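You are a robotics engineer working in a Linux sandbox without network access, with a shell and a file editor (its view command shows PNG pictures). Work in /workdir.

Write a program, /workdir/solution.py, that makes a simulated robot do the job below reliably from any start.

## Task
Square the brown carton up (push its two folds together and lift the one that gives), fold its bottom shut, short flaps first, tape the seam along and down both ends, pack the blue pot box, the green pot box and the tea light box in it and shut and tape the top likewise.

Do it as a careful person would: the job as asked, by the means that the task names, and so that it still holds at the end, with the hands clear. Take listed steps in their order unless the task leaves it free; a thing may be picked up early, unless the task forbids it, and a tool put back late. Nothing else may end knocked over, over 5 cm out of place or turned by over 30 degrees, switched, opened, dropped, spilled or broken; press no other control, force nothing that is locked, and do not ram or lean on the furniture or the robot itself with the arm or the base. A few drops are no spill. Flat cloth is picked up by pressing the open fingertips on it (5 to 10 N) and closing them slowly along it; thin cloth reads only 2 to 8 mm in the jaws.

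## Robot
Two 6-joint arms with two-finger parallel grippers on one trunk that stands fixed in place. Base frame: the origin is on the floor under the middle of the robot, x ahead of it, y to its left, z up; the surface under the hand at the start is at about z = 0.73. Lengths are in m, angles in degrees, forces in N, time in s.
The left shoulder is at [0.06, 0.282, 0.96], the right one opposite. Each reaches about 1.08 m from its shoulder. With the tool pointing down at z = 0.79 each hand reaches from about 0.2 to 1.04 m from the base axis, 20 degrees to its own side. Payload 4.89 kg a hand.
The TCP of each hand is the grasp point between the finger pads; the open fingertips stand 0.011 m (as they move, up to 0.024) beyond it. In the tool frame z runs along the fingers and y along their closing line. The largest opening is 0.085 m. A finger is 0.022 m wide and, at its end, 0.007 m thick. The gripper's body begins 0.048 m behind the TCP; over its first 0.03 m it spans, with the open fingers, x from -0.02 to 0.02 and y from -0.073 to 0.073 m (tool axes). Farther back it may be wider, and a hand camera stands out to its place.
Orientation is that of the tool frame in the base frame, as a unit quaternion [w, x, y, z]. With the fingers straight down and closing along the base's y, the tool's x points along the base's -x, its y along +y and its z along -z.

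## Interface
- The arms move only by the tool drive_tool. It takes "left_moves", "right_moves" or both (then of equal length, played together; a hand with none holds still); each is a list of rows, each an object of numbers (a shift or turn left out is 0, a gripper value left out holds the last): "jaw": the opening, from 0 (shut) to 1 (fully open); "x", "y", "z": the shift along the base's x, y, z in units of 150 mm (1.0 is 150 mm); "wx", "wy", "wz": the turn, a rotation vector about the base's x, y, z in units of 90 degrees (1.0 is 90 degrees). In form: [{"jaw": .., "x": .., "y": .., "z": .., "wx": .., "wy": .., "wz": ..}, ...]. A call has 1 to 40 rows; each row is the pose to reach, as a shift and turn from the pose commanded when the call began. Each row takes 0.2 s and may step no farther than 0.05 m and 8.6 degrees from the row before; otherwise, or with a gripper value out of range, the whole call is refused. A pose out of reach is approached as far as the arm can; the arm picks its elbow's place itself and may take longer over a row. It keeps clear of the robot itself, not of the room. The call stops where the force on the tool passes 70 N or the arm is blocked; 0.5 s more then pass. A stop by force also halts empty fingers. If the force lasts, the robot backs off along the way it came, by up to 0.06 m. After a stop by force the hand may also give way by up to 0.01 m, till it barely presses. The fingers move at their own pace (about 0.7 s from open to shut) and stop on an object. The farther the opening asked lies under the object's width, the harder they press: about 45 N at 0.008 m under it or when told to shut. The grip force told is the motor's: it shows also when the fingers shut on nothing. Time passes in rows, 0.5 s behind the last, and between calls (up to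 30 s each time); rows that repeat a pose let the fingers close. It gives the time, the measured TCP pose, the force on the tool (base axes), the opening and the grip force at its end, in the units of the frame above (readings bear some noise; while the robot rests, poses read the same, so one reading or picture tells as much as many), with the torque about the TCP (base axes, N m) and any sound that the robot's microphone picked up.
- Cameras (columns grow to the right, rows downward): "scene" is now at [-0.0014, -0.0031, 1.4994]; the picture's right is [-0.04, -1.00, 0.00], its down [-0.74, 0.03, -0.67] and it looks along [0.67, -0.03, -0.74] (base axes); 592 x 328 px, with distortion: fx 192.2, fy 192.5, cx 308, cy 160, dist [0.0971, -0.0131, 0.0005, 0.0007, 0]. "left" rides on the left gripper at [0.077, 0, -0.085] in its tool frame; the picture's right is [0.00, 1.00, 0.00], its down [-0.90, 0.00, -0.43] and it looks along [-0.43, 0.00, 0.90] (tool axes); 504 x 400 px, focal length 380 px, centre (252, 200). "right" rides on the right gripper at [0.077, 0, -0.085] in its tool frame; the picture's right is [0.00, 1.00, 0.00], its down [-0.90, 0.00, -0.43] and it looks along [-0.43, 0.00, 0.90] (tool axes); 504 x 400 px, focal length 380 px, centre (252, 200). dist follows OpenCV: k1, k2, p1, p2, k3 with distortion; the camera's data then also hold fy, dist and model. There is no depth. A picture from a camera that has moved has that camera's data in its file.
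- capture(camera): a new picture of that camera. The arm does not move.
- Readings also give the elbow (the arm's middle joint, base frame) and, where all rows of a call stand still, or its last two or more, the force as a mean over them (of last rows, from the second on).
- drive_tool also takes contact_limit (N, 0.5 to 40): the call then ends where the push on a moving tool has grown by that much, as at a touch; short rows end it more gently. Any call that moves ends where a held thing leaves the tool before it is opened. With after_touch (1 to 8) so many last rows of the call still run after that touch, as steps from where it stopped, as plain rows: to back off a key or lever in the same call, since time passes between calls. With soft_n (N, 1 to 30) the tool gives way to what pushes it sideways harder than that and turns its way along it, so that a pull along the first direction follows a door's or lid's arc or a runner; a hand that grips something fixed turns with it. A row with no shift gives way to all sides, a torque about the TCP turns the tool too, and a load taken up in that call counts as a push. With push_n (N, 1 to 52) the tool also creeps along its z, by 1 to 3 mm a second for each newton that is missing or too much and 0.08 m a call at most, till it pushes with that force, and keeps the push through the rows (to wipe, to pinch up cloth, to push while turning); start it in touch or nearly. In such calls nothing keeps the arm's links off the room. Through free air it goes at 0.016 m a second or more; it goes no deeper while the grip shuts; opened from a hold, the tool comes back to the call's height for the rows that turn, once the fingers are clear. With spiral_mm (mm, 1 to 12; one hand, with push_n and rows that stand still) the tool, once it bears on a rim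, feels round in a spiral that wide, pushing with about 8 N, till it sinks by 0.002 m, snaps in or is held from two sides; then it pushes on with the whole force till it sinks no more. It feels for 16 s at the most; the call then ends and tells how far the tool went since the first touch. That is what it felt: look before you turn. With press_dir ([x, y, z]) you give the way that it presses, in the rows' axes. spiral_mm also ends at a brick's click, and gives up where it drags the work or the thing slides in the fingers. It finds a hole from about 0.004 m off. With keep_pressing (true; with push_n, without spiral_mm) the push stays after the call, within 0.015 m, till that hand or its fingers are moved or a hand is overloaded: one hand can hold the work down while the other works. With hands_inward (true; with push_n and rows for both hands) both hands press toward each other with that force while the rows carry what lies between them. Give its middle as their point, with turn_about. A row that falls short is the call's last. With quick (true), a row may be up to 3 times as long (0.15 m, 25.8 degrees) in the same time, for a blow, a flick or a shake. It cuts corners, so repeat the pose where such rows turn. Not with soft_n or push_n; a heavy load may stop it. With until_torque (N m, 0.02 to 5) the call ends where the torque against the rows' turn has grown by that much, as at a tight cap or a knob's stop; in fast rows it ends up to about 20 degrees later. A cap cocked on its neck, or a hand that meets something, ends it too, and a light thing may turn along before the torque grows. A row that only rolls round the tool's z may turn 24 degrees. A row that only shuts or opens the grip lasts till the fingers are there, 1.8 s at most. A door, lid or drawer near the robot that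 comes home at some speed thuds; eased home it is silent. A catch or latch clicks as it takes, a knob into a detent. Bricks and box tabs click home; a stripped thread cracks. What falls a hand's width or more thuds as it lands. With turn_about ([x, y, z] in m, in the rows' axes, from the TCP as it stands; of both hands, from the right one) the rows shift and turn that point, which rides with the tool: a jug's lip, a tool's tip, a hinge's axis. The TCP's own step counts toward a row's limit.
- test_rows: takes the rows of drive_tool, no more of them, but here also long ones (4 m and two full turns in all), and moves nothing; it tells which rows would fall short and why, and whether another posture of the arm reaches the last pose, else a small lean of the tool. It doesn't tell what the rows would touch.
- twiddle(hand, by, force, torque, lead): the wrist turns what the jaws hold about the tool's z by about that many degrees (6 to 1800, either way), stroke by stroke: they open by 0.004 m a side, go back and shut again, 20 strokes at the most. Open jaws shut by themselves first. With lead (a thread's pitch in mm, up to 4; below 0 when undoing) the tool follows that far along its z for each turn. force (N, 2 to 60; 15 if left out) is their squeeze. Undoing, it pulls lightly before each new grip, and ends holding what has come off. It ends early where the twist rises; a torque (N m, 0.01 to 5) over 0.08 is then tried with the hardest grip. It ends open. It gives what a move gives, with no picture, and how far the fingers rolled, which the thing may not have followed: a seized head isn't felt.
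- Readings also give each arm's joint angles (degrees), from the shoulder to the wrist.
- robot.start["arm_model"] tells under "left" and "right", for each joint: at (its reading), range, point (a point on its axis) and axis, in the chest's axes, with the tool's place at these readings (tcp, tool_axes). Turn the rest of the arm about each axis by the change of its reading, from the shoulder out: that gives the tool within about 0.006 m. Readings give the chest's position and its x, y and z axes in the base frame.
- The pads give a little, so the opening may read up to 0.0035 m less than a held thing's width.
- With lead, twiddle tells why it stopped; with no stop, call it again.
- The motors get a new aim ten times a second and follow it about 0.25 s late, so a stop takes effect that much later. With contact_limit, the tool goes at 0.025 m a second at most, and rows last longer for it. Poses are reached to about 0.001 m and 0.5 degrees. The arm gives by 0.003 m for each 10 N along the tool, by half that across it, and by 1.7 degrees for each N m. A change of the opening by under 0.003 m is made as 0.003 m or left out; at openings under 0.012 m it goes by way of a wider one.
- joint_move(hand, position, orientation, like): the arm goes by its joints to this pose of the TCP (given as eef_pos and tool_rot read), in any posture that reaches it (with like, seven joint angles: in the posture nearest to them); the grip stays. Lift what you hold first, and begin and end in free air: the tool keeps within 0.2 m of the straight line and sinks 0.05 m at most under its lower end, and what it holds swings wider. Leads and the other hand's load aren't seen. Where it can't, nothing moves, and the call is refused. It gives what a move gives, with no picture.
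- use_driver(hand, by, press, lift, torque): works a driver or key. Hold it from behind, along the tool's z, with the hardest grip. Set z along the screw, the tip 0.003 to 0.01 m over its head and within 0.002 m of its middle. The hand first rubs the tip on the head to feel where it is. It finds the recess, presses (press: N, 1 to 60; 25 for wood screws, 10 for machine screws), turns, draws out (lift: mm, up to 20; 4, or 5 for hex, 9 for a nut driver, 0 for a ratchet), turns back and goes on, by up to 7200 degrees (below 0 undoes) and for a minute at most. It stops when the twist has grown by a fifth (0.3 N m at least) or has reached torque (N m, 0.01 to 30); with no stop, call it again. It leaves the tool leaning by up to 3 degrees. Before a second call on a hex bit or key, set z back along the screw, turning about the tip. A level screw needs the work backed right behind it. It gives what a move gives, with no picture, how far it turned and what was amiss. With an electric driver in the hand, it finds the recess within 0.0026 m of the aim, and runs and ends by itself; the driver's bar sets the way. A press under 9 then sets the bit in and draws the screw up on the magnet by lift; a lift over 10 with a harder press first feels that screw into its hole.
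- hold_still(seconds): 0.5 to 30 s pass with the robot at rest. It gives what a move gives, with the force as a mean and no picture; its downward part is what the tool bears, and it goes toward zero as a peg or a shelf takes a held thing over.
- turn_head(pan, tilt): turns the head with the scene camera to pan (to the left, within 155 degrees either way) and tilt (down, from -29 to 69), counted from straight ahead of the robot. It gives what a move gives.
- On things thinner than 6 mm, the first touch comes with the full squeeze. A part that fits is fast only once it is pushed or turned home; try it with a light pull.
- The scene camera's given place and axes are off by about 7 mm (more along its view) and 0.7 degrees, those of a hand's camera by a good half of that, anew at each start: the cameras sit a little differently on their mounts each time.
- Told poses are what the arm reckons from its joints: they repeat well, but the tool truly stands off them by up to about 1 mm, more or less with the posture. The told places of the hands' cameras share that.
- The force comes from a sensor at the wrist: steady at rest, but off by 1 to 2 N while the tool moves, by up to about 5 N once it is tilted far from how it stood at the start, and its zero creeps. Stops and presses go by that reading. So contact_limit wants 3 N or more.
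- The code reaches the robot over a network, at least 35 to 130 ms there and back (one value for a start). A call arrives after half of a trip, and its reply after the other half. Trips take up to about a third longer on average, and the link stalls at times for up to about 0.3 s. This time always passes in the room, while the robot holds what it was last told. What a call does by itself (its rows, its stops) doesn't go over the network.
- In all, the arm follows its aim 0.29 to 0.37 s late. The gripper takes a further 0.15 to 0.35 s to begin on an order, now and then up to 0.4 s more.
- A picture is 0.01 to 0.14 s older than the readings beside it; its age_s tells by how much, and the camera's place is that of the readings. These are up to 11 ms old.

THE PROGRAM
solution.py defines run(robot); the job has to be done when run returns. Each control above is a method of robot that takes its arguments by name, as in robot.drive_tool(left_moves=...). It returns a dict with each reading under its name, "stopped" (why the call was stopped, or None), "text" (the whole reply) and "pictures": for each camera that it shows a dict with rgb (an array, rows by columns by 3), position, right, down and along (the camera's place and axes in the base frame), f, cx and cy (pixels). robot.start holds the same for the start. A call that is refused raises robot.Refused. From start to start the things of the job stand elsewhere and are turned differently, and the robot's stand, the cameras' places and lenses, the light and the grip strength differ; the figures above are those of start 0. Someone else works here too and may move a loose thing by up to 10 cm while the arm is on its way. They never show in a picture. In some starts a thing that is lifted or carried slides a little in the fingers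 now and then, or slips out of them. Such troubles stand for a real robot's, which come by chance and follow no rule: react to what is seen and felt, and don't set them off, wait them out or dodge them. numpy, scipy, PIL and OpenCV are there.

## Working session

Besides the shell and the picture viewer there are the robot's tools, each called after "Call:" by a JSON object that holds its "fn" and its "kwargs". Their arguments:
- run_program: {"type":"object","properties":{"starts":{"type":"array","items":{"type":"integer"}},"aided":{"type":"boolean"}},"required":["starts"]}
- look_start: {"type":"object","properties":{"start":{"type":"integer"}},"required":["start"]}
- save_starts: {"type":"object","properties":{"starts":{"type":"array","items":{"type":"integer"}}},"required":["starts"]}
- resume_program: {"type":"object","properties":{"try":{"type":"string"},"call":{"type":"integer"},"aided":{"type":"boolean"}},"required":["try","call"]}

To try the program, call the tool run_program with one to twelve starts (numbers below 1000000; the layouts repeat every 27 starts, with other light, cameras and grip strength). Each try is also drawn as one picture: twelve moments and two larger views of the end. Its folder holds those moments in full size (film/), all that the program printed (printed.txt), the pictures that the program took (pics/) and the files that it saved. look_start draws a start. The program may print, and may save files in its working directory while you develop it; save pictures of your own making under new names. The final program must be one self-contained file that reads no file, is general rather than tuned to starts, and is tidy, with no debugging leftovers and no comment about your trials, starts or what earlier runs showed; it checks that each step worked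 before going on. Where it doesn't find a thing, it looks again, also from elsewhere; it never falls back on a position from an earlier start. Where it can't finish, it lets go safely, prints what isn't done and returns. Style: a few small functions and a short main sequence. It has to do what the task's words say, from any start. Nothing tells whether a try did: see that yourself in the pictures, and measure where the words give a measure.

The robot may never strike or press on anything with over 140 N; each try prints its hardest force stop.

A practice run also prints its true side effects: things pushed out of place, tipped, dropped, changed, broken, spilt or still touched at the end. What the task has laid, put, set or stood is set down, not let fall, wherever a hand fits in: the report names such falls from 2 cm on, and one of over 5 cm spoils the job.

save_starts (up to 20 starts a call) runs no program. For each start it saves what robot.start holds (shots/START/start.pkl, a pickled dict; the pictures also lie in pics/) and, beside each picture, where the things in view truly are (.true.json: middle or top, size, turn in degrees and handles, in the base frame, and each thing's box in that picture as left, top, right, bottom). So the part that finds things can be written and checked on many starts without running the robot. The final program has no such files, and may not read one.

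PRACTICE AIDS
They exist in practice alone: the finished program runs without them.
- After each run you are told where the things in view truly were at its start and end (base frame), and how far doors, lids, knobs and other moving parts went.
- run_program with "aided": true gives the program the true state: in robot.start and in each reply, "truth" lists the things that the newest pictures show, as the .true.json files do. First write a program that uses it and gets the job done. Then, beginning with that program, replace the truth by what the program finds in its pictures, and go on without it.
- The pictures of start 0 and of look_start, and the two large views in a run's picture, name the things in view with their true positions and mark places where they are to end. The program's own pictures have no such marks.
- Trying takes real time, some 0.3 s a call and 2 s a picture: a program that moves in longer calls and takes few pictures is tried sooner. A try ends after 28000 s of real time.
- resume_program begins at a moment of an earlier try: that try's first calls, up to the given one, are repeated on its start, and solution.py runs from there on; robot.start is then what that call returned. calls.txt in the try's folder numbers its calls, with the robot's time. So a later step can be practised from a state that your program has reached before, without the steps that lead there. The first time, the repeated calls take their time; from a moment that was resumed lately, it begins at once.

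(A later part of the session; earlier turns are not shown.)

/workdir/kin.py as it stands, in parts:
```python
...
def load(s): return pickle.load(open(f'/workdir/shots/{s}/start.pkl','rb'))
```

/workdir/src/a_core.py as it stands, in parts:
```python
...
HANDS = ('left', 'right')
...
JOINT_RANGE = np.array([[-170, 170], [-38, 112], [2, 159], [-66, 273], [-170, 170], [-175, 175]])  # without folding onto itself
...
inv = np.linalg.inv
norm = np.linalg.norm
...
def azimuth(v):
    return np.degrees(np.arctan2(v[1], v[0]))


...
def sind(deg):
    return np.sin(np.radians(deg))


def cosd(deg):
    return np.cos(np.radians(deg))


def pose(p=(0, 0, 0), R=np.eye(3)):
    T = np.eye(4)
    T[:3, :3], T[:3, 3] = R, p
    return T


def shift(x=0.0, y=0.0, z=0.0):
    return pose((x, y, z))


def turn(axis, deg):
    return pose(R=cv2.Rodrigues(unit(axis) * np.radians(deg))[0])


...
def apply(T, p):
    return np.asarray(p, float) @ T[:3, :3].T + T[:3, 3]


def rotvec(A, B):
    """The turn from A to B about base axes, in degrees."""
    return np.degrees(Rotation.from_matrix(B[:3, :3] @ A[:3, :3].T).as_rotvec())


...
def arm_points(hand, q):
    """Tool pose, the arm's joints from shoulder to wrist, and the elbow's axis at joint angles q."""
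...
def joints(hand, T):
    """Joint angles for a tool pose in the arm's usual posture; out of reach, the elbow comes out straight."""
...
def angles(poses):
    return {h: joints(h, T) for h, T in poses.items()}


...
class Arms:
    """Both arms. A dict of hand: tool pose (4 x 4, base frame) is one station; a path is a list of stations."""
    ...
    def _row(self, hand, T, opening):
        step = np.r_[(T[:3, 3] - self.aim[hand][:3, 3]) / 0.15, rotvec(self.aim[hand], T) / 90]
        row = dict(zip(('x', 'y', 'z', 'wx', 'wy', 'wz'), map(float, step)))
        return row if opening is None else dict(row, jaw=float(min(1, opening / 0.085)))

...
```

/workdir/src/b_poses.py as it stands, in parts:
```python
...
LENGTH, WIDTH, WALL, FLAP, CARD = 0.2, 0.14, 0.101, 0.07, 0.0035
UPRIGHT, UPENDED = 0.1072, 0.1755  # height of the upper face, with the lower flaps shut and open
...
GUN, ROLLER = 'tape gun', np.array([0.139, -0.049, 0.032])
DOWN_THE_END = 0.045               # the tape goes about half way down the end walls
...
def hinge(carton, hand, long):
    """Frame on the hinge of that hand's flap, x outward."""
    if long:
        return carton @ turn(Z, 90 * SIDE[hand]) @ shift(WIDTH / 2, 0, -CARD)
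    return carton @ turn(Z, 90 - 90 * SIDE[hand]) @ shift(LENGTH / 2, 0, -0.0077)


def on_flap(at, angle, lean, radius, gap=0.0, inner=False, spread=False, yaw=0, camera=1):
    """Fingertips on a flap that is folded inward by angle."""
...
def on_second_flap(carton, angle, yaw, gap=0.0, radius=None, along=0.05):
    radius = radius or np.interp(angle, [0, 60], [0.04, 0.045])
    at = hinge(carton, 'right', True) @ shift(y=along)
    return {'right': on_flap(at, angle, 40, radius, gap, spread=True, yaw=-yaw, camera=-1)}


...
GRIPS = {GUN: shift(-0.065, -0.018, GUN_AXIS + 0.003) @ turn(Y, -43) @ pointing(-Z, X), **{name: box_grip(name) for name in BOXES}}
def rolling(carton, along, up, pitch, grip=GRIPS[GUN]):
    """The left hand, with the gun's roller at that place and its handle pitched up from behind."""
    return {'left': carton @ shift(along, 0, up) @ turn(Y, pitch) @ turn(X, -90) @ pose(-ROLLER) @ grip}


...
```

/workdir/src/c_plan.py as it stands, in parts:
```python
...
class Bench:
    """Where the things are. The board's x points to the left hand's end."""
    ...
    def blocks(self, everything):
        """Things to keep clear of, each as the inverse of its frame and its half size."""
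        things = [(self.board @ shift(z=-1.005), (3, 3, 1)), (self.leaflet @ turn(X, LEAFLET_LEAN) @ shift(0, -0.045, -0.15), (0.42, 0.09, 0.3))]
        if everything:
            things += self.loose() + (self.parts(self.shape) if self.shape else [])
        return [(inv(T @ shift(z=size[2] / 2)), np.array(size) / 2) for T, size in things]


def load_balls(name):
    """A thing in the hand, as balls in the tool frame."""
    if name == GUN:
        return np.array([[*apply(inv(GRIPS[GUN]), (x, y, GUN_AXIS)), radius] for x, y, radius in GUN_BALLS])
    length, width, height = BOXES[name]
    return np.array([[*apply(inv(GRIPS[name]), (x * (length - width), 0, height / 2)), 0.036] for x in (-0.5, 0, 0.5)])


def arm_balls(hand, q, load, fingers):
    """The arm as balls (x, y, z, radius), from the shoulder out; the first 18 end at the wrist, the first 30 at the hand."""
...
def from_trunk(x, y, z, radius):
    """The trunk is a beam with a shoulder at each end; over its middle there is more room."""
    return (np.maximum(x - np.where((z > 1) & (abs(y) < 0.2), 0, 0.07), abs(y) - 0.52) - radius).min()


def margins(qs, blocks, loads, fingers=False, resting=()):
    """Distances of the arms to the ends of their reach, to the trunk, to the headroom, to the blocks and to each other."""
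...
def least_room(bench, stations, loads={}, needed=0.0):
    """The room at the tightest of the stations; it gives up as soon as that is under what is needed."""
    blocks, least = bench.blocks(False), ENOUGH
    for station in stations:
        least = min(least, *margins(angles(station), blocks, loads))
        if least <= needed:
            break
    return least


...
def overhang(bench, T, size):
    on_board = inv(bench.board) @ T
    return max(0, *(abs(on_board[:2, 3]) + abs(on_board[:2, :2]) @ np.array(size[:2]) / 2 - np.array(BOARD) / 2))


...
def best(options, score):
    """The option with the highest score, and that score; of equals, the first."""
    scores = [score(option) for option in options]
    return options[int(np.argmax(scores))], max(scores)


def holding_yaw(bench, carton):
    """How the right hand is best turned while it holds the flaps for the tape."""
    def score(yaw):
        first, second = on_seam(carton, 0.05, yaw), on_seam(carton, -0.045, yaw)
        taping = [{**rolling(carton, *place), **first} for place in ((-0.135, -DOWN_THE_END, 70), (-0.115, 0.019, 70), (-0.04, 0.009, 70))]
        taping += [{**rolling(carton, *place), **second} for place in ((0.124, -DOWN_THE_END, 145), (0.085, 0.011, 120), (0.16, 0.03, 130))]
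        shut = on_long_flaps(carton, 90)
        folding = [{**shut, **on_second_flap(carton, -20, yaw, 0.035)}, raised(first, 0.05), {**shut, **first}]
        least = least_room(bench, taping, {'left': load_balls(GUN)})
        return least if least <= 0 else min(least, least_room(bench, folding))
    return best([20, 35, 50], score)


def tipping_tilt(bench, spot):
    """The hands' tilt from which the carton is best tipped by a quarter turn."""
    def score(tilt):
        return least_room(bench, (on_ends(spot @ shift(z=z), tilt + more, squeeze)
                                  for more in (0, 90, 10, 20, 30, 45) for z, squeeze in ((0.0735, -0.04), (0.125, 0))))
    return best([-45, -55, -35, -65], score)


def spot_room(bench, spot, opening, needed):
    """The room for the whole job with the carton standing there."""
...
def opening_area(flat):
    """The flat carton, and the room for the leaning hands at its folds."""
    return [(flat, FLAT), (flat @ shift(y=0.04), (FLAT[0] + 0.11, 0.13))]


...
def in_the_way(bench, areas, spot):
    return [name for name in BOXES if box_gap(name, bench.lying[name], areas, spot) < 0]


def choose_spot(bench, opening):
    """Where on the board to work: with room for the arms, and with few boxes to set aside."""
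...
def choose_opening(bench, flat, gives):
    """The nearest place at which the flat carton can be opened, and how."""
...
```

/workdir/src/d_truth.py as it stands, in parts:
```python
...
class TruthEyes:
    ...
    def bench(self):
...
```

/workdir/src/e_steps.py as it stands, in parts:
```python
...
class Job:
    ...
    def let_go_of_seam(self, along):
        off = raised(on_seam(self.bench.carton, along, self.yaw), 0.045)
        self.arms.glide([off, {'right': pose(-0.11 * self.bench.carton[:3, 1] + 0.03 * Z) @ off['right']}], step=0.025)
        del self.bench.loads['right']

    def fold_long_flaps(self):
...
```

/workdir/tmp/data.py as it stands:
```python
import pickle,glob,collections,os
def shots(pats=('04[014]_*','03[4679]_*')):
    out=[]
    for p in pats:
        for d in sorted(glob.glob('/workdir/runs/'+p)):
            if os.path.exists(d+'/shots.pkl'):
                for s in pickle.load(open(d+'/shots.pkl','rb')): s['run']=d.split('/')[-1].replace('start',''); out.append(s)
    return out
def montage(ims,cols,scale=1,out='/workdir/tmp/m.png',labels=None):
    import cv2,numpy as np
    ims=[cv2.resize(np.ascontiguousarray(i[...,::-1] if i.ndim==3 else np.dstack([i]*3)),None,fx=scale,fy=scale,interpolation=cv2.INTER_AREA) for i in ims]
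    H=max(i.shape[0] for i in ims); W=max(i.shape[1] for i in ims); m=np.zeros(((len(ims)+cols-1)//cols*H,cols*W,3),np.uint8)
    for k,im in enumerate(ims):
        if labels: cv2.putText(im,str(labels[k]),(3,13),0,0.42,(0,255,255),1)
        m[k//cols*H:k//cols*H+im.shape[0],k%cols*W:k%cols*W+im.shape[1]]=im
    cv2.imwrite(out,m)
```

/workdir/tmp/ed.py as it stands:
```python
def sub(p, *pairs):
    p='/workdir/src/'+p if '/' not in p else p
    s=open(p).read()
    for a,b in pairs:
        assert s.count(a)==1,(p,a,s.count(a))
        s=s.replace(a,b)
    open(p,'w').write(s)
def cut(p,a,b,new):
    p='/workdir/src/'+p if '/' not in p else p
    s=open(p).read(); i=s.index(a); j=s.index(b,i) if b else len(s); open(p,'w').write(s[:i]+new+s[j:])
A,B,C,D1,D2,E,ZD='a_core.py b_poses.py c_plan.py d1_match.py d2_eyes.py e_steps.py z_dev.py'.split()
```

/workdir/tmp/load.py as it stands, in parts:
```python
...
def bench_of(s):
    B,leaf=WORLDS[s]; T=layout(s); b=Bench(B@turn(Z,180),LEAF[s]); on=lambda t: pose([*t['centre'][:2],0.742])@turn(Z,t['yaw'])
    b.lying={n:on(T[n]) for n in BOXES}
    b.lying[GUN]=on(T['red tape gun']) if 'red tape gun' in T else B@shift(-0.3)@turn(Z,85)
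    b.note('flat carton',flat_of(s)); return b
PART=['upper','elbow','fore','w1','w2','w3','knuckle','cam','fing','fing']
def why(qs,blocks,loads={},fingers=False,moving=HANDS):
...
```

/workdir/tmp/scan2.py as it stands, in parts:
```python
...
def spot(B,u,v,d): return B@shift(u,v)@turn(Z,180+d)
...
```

```bash
cd /workdir; for s in 81 82 86 89 91 92 98; do echo "== $s"; grep -E 'STOP|Astray:|NOT FOUND|missing|heard' runs/045_start$s/log.txt | grep -v 'left the tool' | sed -E 's/[LR] p\[[^]]*\] F\[[^]]*\] w[0-9.]+ g[0-9]+//g; s/tape>//; s/ t[0-9]+ / /; s/ +/ /g' | cut -c1-110 | tr '\n' '|' | sed 's/heard: //g; s/start_tape>/S>/g; s/end_tape>/E>/g; s/roll_on_top>roll/top/g' ; echo; done
```

```text
== 81
 => missing ['blue pot box'] {'board': 0.6, 'leaflet': 0.61, 'tape gun': 0.67, 'tea light box': 0.69, 'green p| => missing [] {'blue pot box': 0.69}|173 S>feel x3 rip|175 S>roll x10 rip|182 S>feel x3 rip|183 S>top x6 rip|184 S>top x5 rip|186 top x6 rip|187 top x9 rip|188 top x10 rip|189 top x10 rip|190 top x10 rip|197 E>roll x17 rip|204 E>feel x3 rip|206 E>roll x6 rip|209 E>roll x3 snap|395 S>feel x3 rip|398 S>roll x10 rip|405 S>feel x3 rip|406 S>top x5 rip|407 S>top x5 rip|409 top x6 rip|410 top x9 rip|411 top x10 rip|412 top x10 rip|413 top x10 rip|420 E>roll x17 rip|428 E>feel x3 rip|430 E>roll x6 rip|433 E>roll x3 snap|
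== 82
 => missing [] {'board': 0.61, 'leaflet': 0.5, 'tape gun': 0.68, 'tea light box': 0.72, 'green pot box': 0.66,|<run_path>.Astray: the blue pot box is not where it should be|163 S>feel x3 rip|165 S>roll x10 rip, rip|174 S>top x5 rip|175 S>top x5 rip|177 top x6 rip|178 top x9 rip|179 top x10 rip|180 top x10 rip|181 top x10 rip|188 E>roll x17 rip|195 E>feel x3 rip|197 E>roll x6 rip|200 E>roll x3 snap|379 S>feel x3 rip|382 S>roll x10 rip|388 S>feel x3 rip|390 S>top x5 rip|391 S>top x5 rip|393 top x6 rip|394 top x9 rip|395 top x10 rip|396 top x10 rip|397 top x10 rip|404 E>roll x17 rip|409 E>feel x3 rip|411 E>roll x6 rip|414 E>roll x3 snap|
== 86
 => missing [] {'board': 0.55, 'leaflet': 0.53, 'tape gun': 0.67, 'tea light box': 0.71, 'green pot box': 0.64| 80 S>feel x3 rip| 82 S>roll x10 rip| 88 S>feel x3 rip| 90 S>top x5 rip| 91 S>top x5 rip| 93 top x6 rip| 94 top x9 rip| 95 top x10 rip| 96 top x10 rip| 97 top x10 rip|103 E>roll x17 rip|110 E>feel x3 rip|111 E>roll x6 rip|114 E>roll x3 snap|290 S>feel x3 rip|292 S>roll x10 rip|299 S>feel x3 rip|300 S>top x5 rip|301 S>top x5 rip|303 top x6 rip|304 top x9 rip|305 top x10 rip|306 top x10 rip|307 top x10 rip|314 E>roll x17 rip|321 E>feel x3 rip|323 E>roll x6 rip|326 E>roll x3 snap|
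== 89
 => missing [] {'board': 0.61, 'leaflet': 0.57, 'tape gun': 0.69, 'tea light box': 0.65, 'green pot box': 0.64| 80 S>feel x3 rip| 83 S>roll x10 rip| 90 S>feel x3 rip| 92 S>top x6 rip| 93 S>top x5 rip| 95 top x7 rip| 96 top x9 rip| 97 top x10 rip, rip| 99 top x10 rip|106 E>roll x17 rip|115 E>feel x3 rip|117 E>roll x6 rip|120 E>roll x3 snap|294 S>feel x3 rip|297 S>roll x10 rip, rip|305 S>top x5 rip|306 S>top x5 rip|308 top x6 rip|309 top x9 rip|310 top x10 rip|311 top x10 rip|312 top x10 rip|319 E>roll x17 rip|327 E>feel x3 rip|330 E>roll x6 rip|333 E>roll x3 snap|
== 91
 => missing [] {'board': 0.62, 'leaflet': 0.63, 'tape gun': 0.69, 'tea light box': 0.69, 'green pot box': 0.67|126 S>feel x3 rip|128 S>roll x10 rip|134 S>feel x3 rip|136 S>top x5 rip|137 S>top x5 rip|139 top x6 rip|140 top x9 rip|141 top x10 rip|142 top x10 rip|143 top x10 rip|150 E>roll x17 rip|156 E>feel x3 rip|158 E>roll x6 rip|161 E>roll x3 snap|336 S>feel x3 rip|338 S>roll x10 rip, rip|346 S>top x5 rip|347 S>top x5 rip|349 top x6 rip|350 top x9 rip|351 top x10 rip|352 top x10 rip|353 top x10 rip|360 E>roll x17 rip|366 E>feel x3 rip|368 E>roll x6 rip|371 E>roll x3 snap|
== 92
 => missing [] {'board': 0.46, 'leaflet': 0.53, 'tape gun': 0.7, 'tea light box': 0.63, 'green pot box': 0.66,|123 S>feel x3 rip|125 S>roll x10 rip|131 S>feel x3 rip|132 S>top x5 rip|133 S>top x5 rip|135 top x6 rip|136 top x9 rip|137 top x10 rip|138 top x10 rip|139 top x10 rip|146 E>roll x17 rip|153 E>feel x3 rip|156 E>roll x6 rip|159 E>roll x3 snap|333 S>feel x3 rip|336 S>roll x10 rip|343 S>feel x3 rip|344 S>top x5 rip|345 S>top x5 rip|347 top x7 rip|348 top x9 rip|349 top x10 rip|350 top x10 rip|351 top x10 rip|358 E>roll x17 rip|364 E>feel x3 rip|366 E>roll x6 rip|369 E>roll x3 snap|
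== 98
 => missing [] {'board': 0.57, 'leaflet': 0.47, 'tape gun': 0.66, 'tea light box': 0.7, 'green pot box': 0.58,|102 S>feel x3 rip|104 S>roll x10 rip|111 S>feel x3 rip|113 S>top x6 rip|114 S>top x5 rip|116 top x6 rip|117 top x9 rip|118 top x10 rip, rip|120 top x10 rip|127 E>roll x17 rip|136 E>feel x3 rip|138 E>roll x6 rip|141 E>roll x3 snap| => green pot box NOT FOUND|<run_path>.Astray: the green pot box is not where it should be|<run_path>.Astray: the green pot box is not where it should be|321 S>feel x3 rip|323 S>roll x10 rip|331 S>feel x3 rip|332 S>top x6 rip|333 S>top x5 rip|335 top x6 rip|336 top x9 rip|337 top x10 rip, rip|338 top x10 rip|339 top x10 rip|356 E>feel x3 rip|358 E>roll x6 rip|361 E>roll x3 snap|
```

```bash
cd /workdir; export OMP_NUM_THREADS=1 OPENBLAS_NUM_THREADS=1; python3 - <<'EOF'
exec(open('tmp/data.py').read())
ims=[];lab=[]
for st in (81,82,86,89,91,92,98):
    S=shots(['045_start%d'%st])
    sel=[s for s in S if 'inspect' in s['tag'] or (s['tag']=='' and s['camera']!='scene')][-2:]
    t=[s for s in S if s['tag'].startswith('tape>locate')]
    for s in sel+t[-1:]: ims.append(s['pic']['rgb']); lab.append('%d %d'%(st,s['n']))
montage(ims,6,0.62,labels=lab)
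EOF
```

```text
(no output)
```

View /workdir/tmp/m.png

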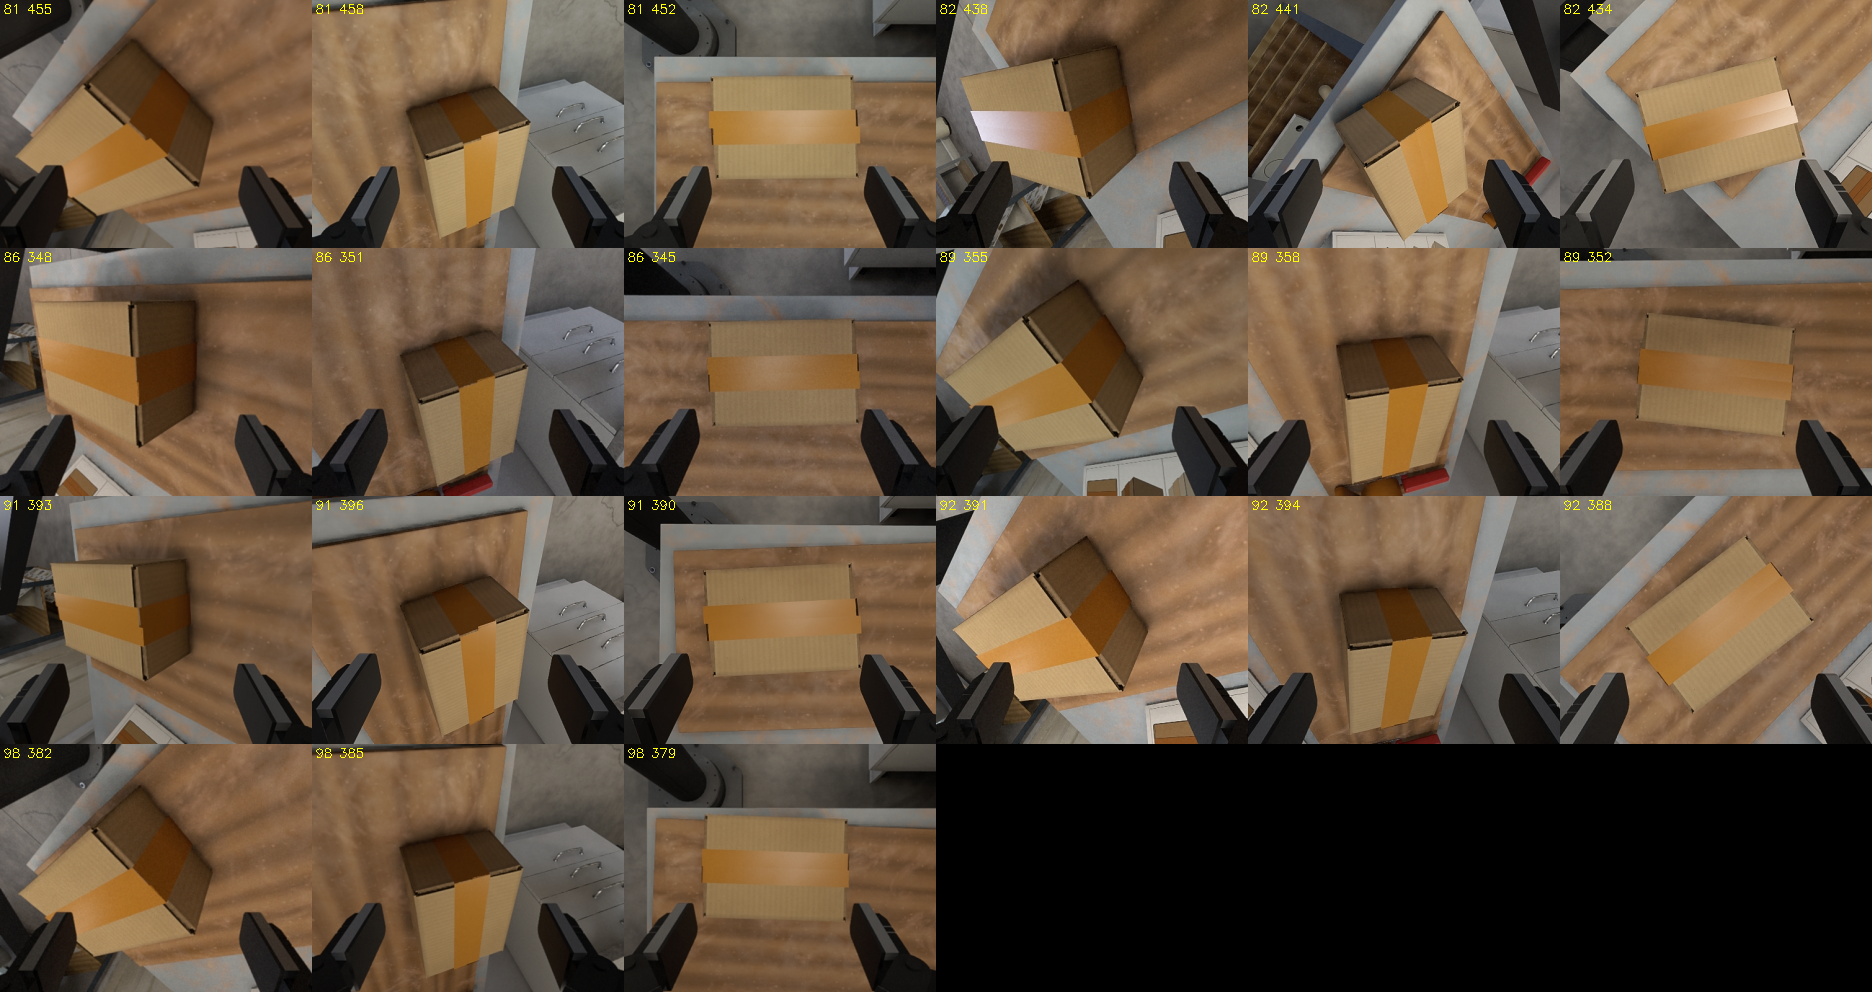

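```bash
cd /workdir; export OMP_NUM_THREADS=1 OPENBLAS_NUM_THREADS=1; cat > tmp/hold.py <<'EOF'
exec(open('tmp/load.py').read())
def hold(c,along,yaw,lean):
    at=hinge(c,'right',True)@shift(y=along)
    return {'right':on_flap(at,90,lean,0.077,0,spread=True,yaw=-yaw,camera=-1)}
def pairs(stn):
    qs=angles(stn); A,B=(arm_balls(h,qs[h],load_balls(GUN) if h=='left' else None,True) for h in HANDS)
    d=norm(A[:,None,:3]-B[:,:3],axis=2)-A[:,None,3]-B[:,3]
    return d[:60,:18].min(), d[:60,18:36].min(), d[60:].min(), d[:60,36:].min()
def benchof(run):
    S=pickle.load(open('runs/%s/states.pkl'%run,'rb'))
    n,_,a,blob=[s for s in S if s[1]=='tape'][-1]
    st,mounts,held=pickle.loads(blob)
    b=Bench(None,None); vars(b).update(st['bench']); return b,st
if __name__=='__main__':
  for run in sys.argv[1:]:
    b,st=benchof(run); c=b.carton; print(run,c[:3,3],azimuth(c[:3,0]),st['yaw'], 'board', (inv(b.board)@c)[:2,3])
    for yaw in (20,35,50):
        for lean in (30,40,50,60):
            R=hold(c,0.05,yaw,lean)
            P=np.array([pairs({**rolling(c,*pl),**R}) for pl in ((-0.135,-0.045,70),(-0.115,0.019,70),(-0.09,0.009,70),(-0.065,0.009,70),(-0.04,0.009,70))])
            print(yaw,lean,'elbow,wrist,gun,hand',P.min(axis=0),why(angles(R),b.blocks(False)))
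EOF
python3 tmp/hold.py 045_start83 045_start81 045_start82
```

```text
045_start83 [0.592 0.025 0.849] 46.898930106086425 35 board [-0.052  0.071]
20 30 elbow,wrist,gun,hand [0.002 0.006 0.011 0.125] (0.163, 'right upper block0')
20 40 elbow,wrist,gun,hand [0.007 0.028 0.01  0.123] (0.158, 'right knuckle block0')
20 50 elbow,wrist,gun,hand [0.01  0.051 0.007 0.118] (0.134, 'right sing')
20 60 elbow,wrist,gun,hand [0.01  0.075 0.003 0.118] (0.099, 'right sing')
35 30 elbow,wrist,gun,hand [ 0.013 -0.015 -0.017  0.123] (0.163, 'right upper block0')
35 40 elbow,wrist,gun,hand [0.018 0.005 0.01  0.119] (0.158, 'right knuckle block0')
35 50 elbow,wrist,gun,hand [0.022 0.025 0.004 0.111] (0.128, 'right sing')
35 60 elbow,wrist,gun,hand [ 0.022  0.043 -0.003  0.107] (0.088, 'right sing')
50 30 elbow,wrist,gun,hand [ 0.02  -0.038 -0.026  0.115] (0.163, 'right upper block0')
50 40 elbow,wrist,gun,hand [ 0.022 -0.019 -0.02   0.113] (0.158, 'right knuckle block0')
50 50 elbow,wrist,gun,hand [ 0.022 -0.001 -0.039  0.105] (0.142, 'right sing')
50 60 elbow,wrist,gun,hand [ 0.017  0.037 -0.029  0.097] (0.103, 'right sing')
045_start81 [0.591 0.038 0.849] 45.46336429144267 20 board [-0.186  0.083]
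20 30 elbow,wrist,gun,hand [0.016 0.009 0.013 0.125] (0.163, 'right upper block0')
20 40 elbow,wrist,gun,hand [0.021 0.031 0.01  0.123] (0.158, 'right knuckle block0')
20 50 elbow,wrist,gun,hand [0.024 0.054 0.007 0.118] (0.132, 'right sing')
20 60 elbow,wrist,gun,hand [0.023 0.078 0.003 0.118] (0.096, 'right sing')
35 30 elbow,wrist,gun,hand [ 0.026 -0.011 -0.013  0.123] (0.163, 'right upper block0')
35 40 elbow,wrist,gun,hand [0.032 0.01  0.01  0.119] (0.158, 'right knuckle block0')
35 50 elbow,wrist,gun,hand [0.034 0.031 0.004 0.111] (0.129, 'right sing')
35 60 elbow,wrist,gun,hand [ 0.033  0.049 -0.003  0.107] (0.089, 'right sing')
50 30 elbow,wrist,gun,hand [ 0.032 -0.032 -0.021  0.115] (0.163, 'right upper block0')
50 40 elbow,wrist,gun,hand [ 0.034 -0.013 -0.021  0.113] (0.158, 'right knuckle block0')
50 50 elbow,wrist,gun,hand [ 0.033  0.006 -0.036  0.105] (0.146, 'right sing')
50 60 elbow,wrist,gun,hand [ 0.026  0.046 -0.021  0.097] (0.109, 'right sing')
045_start82 [0.469 0.133 0.849] 59.426866762971244 35 board [-0.342 -0.049]
20 30 elbow,wrist,gun,hand [0.008 0.007 0.012 0.125] (0.163, 'right upper block0')
20 40 elbow,wrist,gun,hand [0.013 0.029 0.01  0.123] (0.158, 'right knuckle block0')
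20 50 elbow,wrist,gun,hand [0.016 0.052 0.007 0.118] (0.133, 'right sing')
20 60 elbow,wrist,gun,hand [0.016 0.076 0.003 0.118] (0.098, 'right sing')
35 30 elbow,wrist,gun,hand [ 0.018 -0.014 -0.016  0.123] (0.163, 'right upper block0')
35 40 elbow,wrist,gun,hand [0.024 0.006 0.01  0.119] (0.158, 'right knuckle block0')
35 50 elbow,wrist,gun,hand [0.027 0.027 0.004 0.111] (0.129, 'right sing')
35 60 elbow,wrist,gun,hand [ 0.027  0.045 -0.003  0.107] (0.088, 'right sing')
50 30 elbow,wrist,gun,hand [ 0.024 -0.036 -0.024  0.115] (0.163, 'right upper block0')
50 40 elbow,wrist,gun,hand [ 0.027 -0.017 -0.021  0.113] (0.158, 'right knuckle block0')
50 50 elbow,wrist,gun,hand [ 0.026  0.001 -0.038  0.105] (0.143, 'right sing')
50 60 elbow,wrist,gun,hand [ 0.021  0.04  -0.026  0.097] (0.105, 'right sing')
```

```bash
cd /workdir; export OMP_NUM_THREADS=1 OPENBLAS_NUM_THREADS=1; cat src/a_core.py src/b_poses.py src/c_plan.py > solution.py; cat >> solution.py <<'EOF'

import pickle
def hold(c,along,yaw,lean):
    at=hinge(c,'right',True)@shift(y=along)
    return {'right':on_flap(at,90,lean,0.077,-0.004,spread=True,yaw=-yaw,camera=-1)}
def run(robot):
    arms=Arms(robot); rng=np.random.default_rng(2); out=[]
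    q0={h:joints(h,arms.aim[h]) for h in HANDS}
    def gap(qs):
        a,b=(arm_balls(h,qs[h],None,True) for h in HANDS)
        d=norm(a[:,None,:3]-b[:,:3],axis=2)-a[:,None,3]-b[:,3]
        return d.min()
    def ok(st):
        for h,T in st.items():
            q=joints(h,T)
            if not(norm(arm_points(h,q)[0]-T)<1e-3 and (q>JOINT_RANGE[:,0]+2).all() and (q<JOINT_RANGE[:,1]-1).all() and 12<abs(q[4])<168): return False
            if from_trunk(*arm_balls(h,q,None,True)[18:].T)<0.0: return False
        return True
    tries=0
    while len(out)<700 and tries<40000:
        tries+=1
        c=pose((rng.uniform(.44,.68),rng.uniform(-.1,.18),rng.choice([.849,.917])))@turn(Z,rng.uniform(25,68))
        yaw,lean=rng.uniform(15,50),rng.uniform(35,55); k=int(rng.random()<0.25)
        g=GRIPS[GUN]@shift(rng.normal(0,.002),0,rng.normal(0,.002))@turn(Y,rng.normal(0,2))
        if k==0:
            R=hold(c,0.05,yaw,lean)
            pl=[(-0.135,-0.045,70),(-0.125,-0.045,70),(-0.115,-0.045,70)]+[(-0.115,u,70) for u in np.linspace(-0.035,0.019,6)]+[(s,0.009,70) for s in np.linspace(-0.107,-0.04,13)]
            L=[rolling(c,*p,g)['left'] for p in pl]
            L=[pose(c[:3,1]*d+c[:3,0]*d*0.3)@L[0] for d in np.linspace(0.08,0.008,9)]+L
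        else:
            R=hold(c,-0.045,yaw,lean)
            pl=[(0.085,0.011,120),(0.095,0.011,125),(0.105,0.011,130),(0.115,0.008,135),(0.122,0.002,140),(0.124,-0.008,145),(0.11,-0.008,145),(0.11,-0.045,145)]+[(0.11,-0.045,e) for e in range(141,104,-4)]
            L=[rolling(c,*p,g)['left'] for p in pl]
            L=[pose(c[:3,1]*d+c[:3,0]*d*0.3)@L[0] for d in np.linspace(0.08,0.008,9)]+L
        sts=[{'left':T,**R} for T in L]
        if not all(ok(s) for s in sts[::4]): continue
        Q=[angles(s) for s in sts]; gs=[gap(q) for q in Q]
        if not(-0.03<min(gs)<0.03) or gs[0]<0.03: continue
        path=[{h:q0[h]+(Q[0][h]-q0[h])*t for h in HANDS} for t in np.linspace(0,1,10)[1:]]+Q
        if min(gap(q) for q in path[:8])<0.03: continue
        if max(norm(rotvec(arms.aim[h],arm_points(h,q[h])[0])) for q in path for h in HANDS)>175: continue
        try: r=robot.test_rows(**{h+'_moves':[arms._row(h,arm_points(h,q[h])[0],None) for q in path] for h in HANDS})
        except robot.Refused as e:
            last=str(e); continue
        out.append(((k,c,yaw,lean),path,r['text']))
    print(len(out),tries)
    pickle.dump(out,open('probe.pkl','wb'))
EOF
cat > /tmp/t.py <<'EOF'
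exec(open('/workdir/solution.py').read())
import time
class R:
    Refused=RuntimeError
    start=pickle.load(open('/workdir/shots/4/start.pkl','rb')); n=0
    def test_rows(s,**k):
        s.n+=1
        if s.n>20: raise SystemExit(str(time.time()-t0))
        assert len(k['left_moves'])<=40
        return {'text':''}
t0=time.time(); run(R())
EOF
python3 /tmp/t.py
```

```text
5.640528917312622
```

Call:
{"fn": "run_program", "kwargs": {"starts": [4], "aided": true}}

```text
start 4: the program ran to its end; ended at 254 s after 700 calls; force stops 0; side effects: none; picture: runs/046_start4/film.png
truly, at the start (base frame, m): brown carton middle [0.624, 0.172, 0.744], turned -131.0 degrees; blue pot box middle [0.505, -0.244, 0.763], turned -149.0 degrees; brown carton inside top [0.59, 0.202, 0.815], turned -131.0 degrees; green pot box middle [0.302, 0.008, 0.763], turned 87.0 degrees; tea light box middle [0.371, -0.048, 0.76], turned 59.0 degrees; brown carton right top flap middle [0.575, -0.01, 0.746], turned to -0.0 degrees (shut 90.0, open 0.0); brown carton back top flap middle [0.597, 0.01, 0.753], turned to 0.0 degrees (shut 90.0, open 0.0); brown carton left bottom flap middle [0.581, 0.249, 0.75], turned to 0.0 degrees (shut 90.0, open 0.0); brown carton right wall middle [0.512, 0.044, 0.746], turned to 2.0 degrees (shut 90.0, open 0.0); brown carton front bottom flap middle [0.559, 0.229, 0.744], turned to 0.0 degrees (shut 90.0, open 0.0); brown carton back wall middle [0.532, 0.067, 0.753], turned to 178.0 degrees (shut 90.0, open 0.0); brown carton left wall middle [0.644, 0.195, 0.75], turned to 2.0 degrees (shut 90.0, open 0.0); red tape gun middle [0.843, 0.333, 0.771], turned -50.0 degrees; carton leaflet middle [0.842, -0.158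, 0.863], turned -138.0 degrees; brown carton left top flap middle [0.706, 0.141, 0.75], turned to 0.0 degrees (shut 90.0, open 0.0); brown carton back bottom flap middle [0.467, 0.123, 0.753], turned to 0.0 degrees (shut 90.0, open 0.0)
truly, at the end (base frame, m): brown carton middle [0.624, 0.172, 0.744], turned -131.0 degrees; blue pot box middle [0.505, -0.244, 0.763], turned -149.0 degrees; brown carton inside top [0.59, 0.202, 0.815], turned -131.0 degrees; green pot box middle [0.302, 0.008, 0.763], turned 87.0 degrees; tea light box middle [0.371, -0.048, 0.76], turned 59.0 degrees; brown carton right top flap middle [0.575, -0.01, 0.746], turned to -0.0 degrees (shut 90.0, open 0.0); brown carton back top flap middle [0.597, 0.01, 0.753], turned to 0.0 degrees (shut 90.0, open 0.0); brown carton left bottom flap middle [0.581, 0.249, 0.75], turned to 0.0 degrees (shut 90.0, open 0.0); brown carton right wall middle [0.512, 0.044, 0.746], turned to 2.0 degrees (shut 90.0, open 0.0); brown carton front bottom flap middle [0.559, 0.229, 0.744], turned to 0.0 degrees (shut 90.0, open 0.0); brown carton back wall middle [0.532, 0.067, 0.753], turned to 178.0 degrees (shut 90.0, open 0.0); brown carton left wall middle [0.644, 0.195, 0.75], turned to 2.0 degrees (shut 90.0, open 0.0); red tape gun middle [0.843, 0.333, 0.771], turned -50.0 degrees; carton leaflet middle [0.842, -0.158, 0.863], turned -138.0 degrees; brown carton left top flap middle [0.706, 0.141, 0.75], turned to 0.0 degrees (shut 90.0, open 0.0); brown carton back bottom flap middle [0.467, 0.123, 0.753], turned to 0.0 degrees (shut 90.0, open 0.0)
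truly, parts that move: brown carton right top flap turns from 90 (shut) to 0 (open) degrees: -0 at the start, -0 to -0 on the way, -0 at the end; brown carton back top flap turns from 90 (shut) to 0 (open) degrees: 0 at the start, 0 to 0 on the way, 0 at the end; brown carton left bottom flap turns from 90 (shut) to 0 (open) degrees: 0 at the start, 0 to 0 on the way, 0 at the end; brown carton right wall turns from 90 (shut) to 0 (open) degrees: 2 at the start, 2 to 2 on the way, 2 at the end; brown carton front bottom flap turns from 90 (shut) to 0 (open) degrees: 0 at the start, 0 to 0 on the way, 0 at the end; brown carton back wall turns from 90 (shut) to 0 (open) degrees: 178 at the start, 178 to 178 on the way, 178 at the end; brown carton left wall turns from 90 (shut) to 0 (open) degrees: 2 at the start, 2 to 2 on the way, 2 at the end; brown carton left top flap turns from 90 (shut) to 0 (open) degrees: 0 at the start, 0 to 0 on the way, 0 at the end
700 10039
```

```bash
cd /workdir; export OMP_NUM_THREADS=1 OPENBLAS_NUM_THREADS=1; cat > tmp/probe2.py <<'EOF'
exec(open('tmp/load.py').read())
import collections
P=pickle.load(open('runs/046_start4/probe.pkl','rb'))
def table(qs):
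    A,B=(arm_balls(h,qs[h],None,True) for h in HANDS)
    d=norm(A[:,None,:3]-B[:,:3],axis=2)-A[:,None,3]-B[:,3]
    return d.reshape(10,6,10,6).min(axis=(1,3))
ROWS=[]
for info,path,t in P:
    m=re.search(r'\(row (\d+): ([^;]*);',t)
    i=int(m.group(1))-1 if m else None
    ROWS.append((info,path,i,m and m.group(2)))
if __name__=='__main__':
    print(collections.Counter((r[0][0],r[3],r[2] is not None and r[2]<10) for r in ROWS))
    ref=collections.defaultdict(list); okk=collections.defaultdict(list)
    for info,path,i,w in ROWS:
        if i is not None and (i<10 or 'other arm' not in w): continue
        if i is not None:
            D=table(path[i]); a,b=np.unravel_index(D.argmin(),D.shape); ref[info[0],PART[a],PART[b]].append(D.min())
        D=np.min([table(q) for q in path[9:i]],axis=0); a,b=np.unravel_index(D.argmin(),D.shape); okk[info[0],PART[a],PART[b]].append(D.min())
    for k in sorted({*ref,*okk}): print(k,'refused',len(ref[k]),np.percentile(ref[k],[0,10,50,90,100]) if ref[k] else '','| passed',len(okk[k]),np.percentile(okk[k],[0,10,50]) if okk[k] else '')
EOF
python3 tmp/probe2.py
```

```text
Counter({(0, None, False): 658, (0, 'the arm would meet the other arm', False): 42})
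(0, 'fing', 'w2') refused 38 [-0.008 -0.004 -0.001  0.001  0.002] | passed 508 [-0.006  0.002  0.017]
(0, 'w2', 'elbow') refused 1 [-0.016 -0.016 -0.016 -0.016 -0.016] | passed 44 [-0.017 -0.009  0.007]
(0, 'w3', 'elbow') refused 3 [-0.015 -0.014 -0.01  -0.009 -0.008] | passed 148 [-0.025 -0.011  0.012]
```

```bash
cd /workdir; export OMP_NUM_THREADS=1 OPENBLAS_NUM_THREADS=1; cat > /tmp/t.py <<'EOF'
__name__='x'
exec(open('/workdir/tmp/hold.py').read())
b,st=benchof('045_start83'); c=b.carton
# dense surface of the gun: roll cylinder, frame box, in the gun frame
def cyl(cx,cy,r,z0,z1): return np.array([(cx+r*cosd(a),cy+r*sind(a),z) for a in range(0,360,10) for z in np.linspace(z0,z1,5)]+[(cx+r*k*cosd(a),cy+r*k*sind(a),z) for a in range(0,360,20) for k in (0,.3,.6) for z in (z0,z1)])
G=np.vstack([cyl(.0367,.0091,.0541,.0058,.0538),cyl(.139,-.049,.0155,0.003,.058),cyl(.126,-.023,.006,0.0,.058),cyl(.1,-.03,.025,0.0,.058)])
for yaw in (20,28,35):
  for lean in (40,45,50):
    R=hold(c,0.05,yaw,lean); B=arm_balls('right',joints('right',R['right']),None,True); out=[]
    for al in (-0.065,-0.05,-0.04):
        L=rolling(c,al,0.009,70)['left']; A=arm_balls('left',joints('left',L),load_balls(GUN),True)[60:]
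        d=norm(A[:,None,:3]-B[:,:3],axis=2)-A[:,None,3]-B[:,3]; i,j=np.unravel_index(d.argmin(),d.shape)
        e=norm(apply(L@inv(GRIPS[GUN]),G)[:,None]-B[:,:3],axis=2)-B[:,3]
        out.append('%.3f ball%d-%s exact %.3f %s'%(d.min(),i,PART[j//6],e.min(),PART[e.min(axis=0).argmin()//6]))
    print(yaw,lean,' | '.join(out))
EOF
python3 /tmp/t.py
```

```text
20 40 0.032 ball4-fing exact 0.040 fing | 0.019 ball4-fing exact 0.026 fing | 0.010 ball4-fing exact 0.018 fing
20 45 0.030 ball4-fing exact 0.037 fing | 0.017 ball4-fing exact 0.025 fing | 0.008 ball4-fing exact 0.017 fing
20 50 0.028 ball4-fing exact 0.035 fing | 0.015 ball4-fing exact 0.023 fing | 0.007 ball4-fing exact 0.015 fing
28 40 0.025 ball1-w2 exact 0.038 fing | 0.018 ball4-fing exact 0.026 fing | 0.010 ball4-fing exact 0.018 fing
28 45 0.028 ball4-fing exact 0.036 fing | 0.015 ball4-fing exact 0.024 fing | 0.007 ball4-fing exact 0.016 knuckle
28 50 0.026 ball4-fing exact 0.033 knuckle | 0.012 ball4-fing exact 0.021 fing | 0.004 ball4-fing exact 0.013 knuckle
35 40 0.014 ball1-w2 exact 0.022 w2 | 0.010 ball1-w2 exact 0.023 w2 | 0.010 ball1-w2 exact 0.017 knuckle
35 45 0.014 ball2-w2 exact 0.021 w2 | 0.015 ball4-fing exact 0.022 w2 | 0.007 ball3-knuckle exact 0.013 knuckle
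35 50 0.011 ball2-w2 exact 0.022 w2 | 0.011 ball4-knuckle exact 0.018 knuckle | 0.004 ball4-fing exact 0.009 knuckle
```

```bash
cd /workdir; export OMP_NUM_THREADS=1 OPENBLAS_NUM_THREADS=1; python3 - <<'EOF'
exec(open('/workdir/tmp/ed.py').read())
sub(B,("    return {'right': on_flap(at, angle, 40, radius, gap, spread=True, yaw=-yaw, camera=-1)}",
       "    return {'right': on_flap(at, angle, np.interp(angle, [60, 90], [40, 46]), radius, gap, spread=True, yaw=-yaw, camera=-1)}"))
sub(C,("margins(angles(station), blocks, loads))","margins(angles(station), blocks, loads, fingers=bool(loads)))"),
 ("((-0.135, -DOWN_THE_END, 70), (-0.115, 0.019, 70), (-0.04, 0.009, 70))]","((-0.135, -DOWN_THE_END, 70), (-0.115, 0.019, 70), (-0.07, 0.009, 70))]"),
 ("best([20, 35, 50], score)","best([25, 18, 32], score)"))
sub(E,("        del self.bench.loads['right']\n","        self.bench.loads.pop('right', None)\n"))
EOF
cat > tmp/rooms.py <<'EOF'
exec(open('/workdir/tmp/load.py').read())
for s in map(int,sys.argv[1:]):
    b=bench_of(s); t=time.time(); flat=b.carton if b.carton[:3,0]@b.board[:3,0]>0 else b.carton@turn(Z,180)
    place,op=choose_opening(b,flat,1); spot=choose_spot(b,op); low,high=spot@shift(z=UPRIGHT),spot@shift(z=UPENDED)
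    print(s,spot[:2,3],round(azimuth(spot[:3,0])),'on board',(inv(b.board)@spot)[:2,3],'room %.3f'%spot_room(b,spot,op,-1),[(y,round(float(r),3)) for y,r in (holding_yaw(b,high),holding_yaw(b,low),tipping_tilt(b,spot))],len(in_the_way(b,opening_area(flat)+opening_area(place),spot)),'over %.3f'%overhang(b,spot,(LENGTH,WIDTH)),'%.0f s'%(time.time()-t))
EOF
(python3 tmp/rooms.py 0 1 2 3 4 5 6 7 8 9 10 11 12 13 > tmp/o1.txt & python3 tmp/rooms.py 14 15 16 17 18 19 20 21 22 23 24 25 26 > tmp/o2.txt; wait); cat tmp/o1.txt tmp/o2.txt
```

```text
0 [0.596 0.037] 45 on board [-0.182  0.08 ] room 0.024 [(25, 0.024), (25, 0.025), (-65, 0.025)] 3 over 0.000 8 s
1 [0.477 0.138] 58 on board [-0.336 -0.055] room 0.012 [(32, 0.021), (25, 0.025), (-55, 0.012)] 3 over 0.038 10 s
2 [0.586 0.032] 45 on board [-0.05  0.08] room 0.023 [(25, 0.023), (25, 0.025), (-55, 0.025)] 0 over 0.000 5 s
3 [0.536 0.145] 45 on board [-0.094  0.08 ] room 0.025 [(25, 0.025), (25, 0.025), (-45, 0.025)] 2 over 0.000 3 s
4 [0.552 0.093] 45 on board [-0.072  0.04 ] room 0.025 [(25, 0.025), (25, 0.025), (-45, 0.025)] 1 over 0.000 2 s
5 [0.548 0.13 ] 45 on board [-0.05  0.08] room 0.025 [(25, 0.025), (25, 0.025), (-45, 0.025)] 0 over 0.000 1 s
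6 [0.553 0.095] 45 on board [-0.028  0.08 ] room 0.025 [(25, 0.025), (18, 0.025), (-45, 0.025)] 1 over 0.000 2 s
7 [0.519 0.106] 46 on board [-0.094  0.08 ] room 0.023 [(25, 0.025), (18, 0.023), (-45, 0.025)] 0 over 0.000 3 s
8 [0.572 0.067] 38 on board [-0.072  0.02 ] room 0.025 [(25, 0.025), (25, 0.025), (-55, 0.025)] 0 over 0.000 2 s
9 [0.536 0.112] 46 on board [-0.116  0.06 ] room 0.025 [(25, 0.025), (25, 0.025), (-45, 0.025)] 2 over 0.000 2 s
10 [0.551 0.085] 47 on board [-0.204  0.04 ] room 0.025 [(25, 0.025), (25, 0.025), (-45, 0.025)] 2 over 0.000 3 s
11 [0.504 0.049] 38 on board [-0.248  0.06 ] room 0.024 [(25, 0.025), (25, 0.025), (-35, 0.024)] 3 over 0.000 6 s
12 [0.585 0.044] 45 on board [-0.182  0.08 ] room 0.025 [(25, 0.025), (25, 0.025), (-55, 0.025)] 2 over 0.000 4 s
13 [0.546 0.094] 46 on board [-0.072  0.04 ] room 0.025 [(25, 0.025), (25, 0.025), (-45, 0.025)] 0 over 0.000 2 s
14 [0.589 0.05 ] 44 on board [-0.05  0.04] room 0.025 [(25, 0.025), (25, 0.025), (-55, 0.025)] 0 over 0.000 2 s
15 [0.569 0.112] 44 on board [-0.094  0.08 ] room 0.024 [(25, 0.025), (25, 0.025), (-45, 0.025)] 0 over 0.000 3 s
16 [0.569 0.052] 46 on board [-0.138  0.06 ] room 0.025 [(25, 0.025), (25, 0.025), (-55, 0.025)] 1 over 0.000 3 s
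17 [0.59  0.003] 45 on board [-0.16  0.08] room 0.014 [(32, 0.014), (32, 0.022), (-65, 0.025)] 1 over 0.000 10 s
18 [0.546 0.105] 45 on board [-0.072  0.04 ] room 0.025 [(25, 0.025), (25, 0.025), (-45, 0.025)] 0 over 0.000 1 s
19 [0.566 0.089] 47 on board [-0.028  0.08 ] room 0.025 [(25, 0.025), (25, 0.025), (-45, 0.025)] 2 over 0.000 2 s
20 [0.572 0.089] 46 on board [-0.028  0.08 ] room 0.024 [(25, 0.025), (25, 0.025), (-45, 0.025)] 1 over 0.000 2 s
21 [0.582 0.062] 42 on board [-0.028  0.04 ] room 0.025 [(25, 0.025), (25, 0.025), (-55, 0.025)] 2 over 0.000 1 s
22 [0.504 0.123] 42 on board [-0.182  0.08 ] room 0.025 [(25, 0.025), (25, 0.025), (-35, 0.025)] 1 over 0.000 2 s
23 [0.58  0.065] 43 on board [-0.028  0.04 ] room 0.025 [(25, 0.025), (25, 0.025), (-55, 0.025)] 1 over 0.000 2 s
24 [0.567 0.069] 38 on board [-0.072  0.06 ] room 0.024 [(25, 0.025), (25, 0.025), (-55, 0.025)] 0 over 0.000 2 s
25 [0.574 0.066] 45 on board [-0.072  0.06 ] room 0.025 [(25, 0.025), (25, 0.025), (-55, 0.025)] 0 over 0.000 1 s
26 [ 0.538 -0.024] 37 on board [-0.16  0.08] room 0.025 [(25, 0.025), (25, 0.025), (-55, 0.025)] 1 over 0.000 4 s
```

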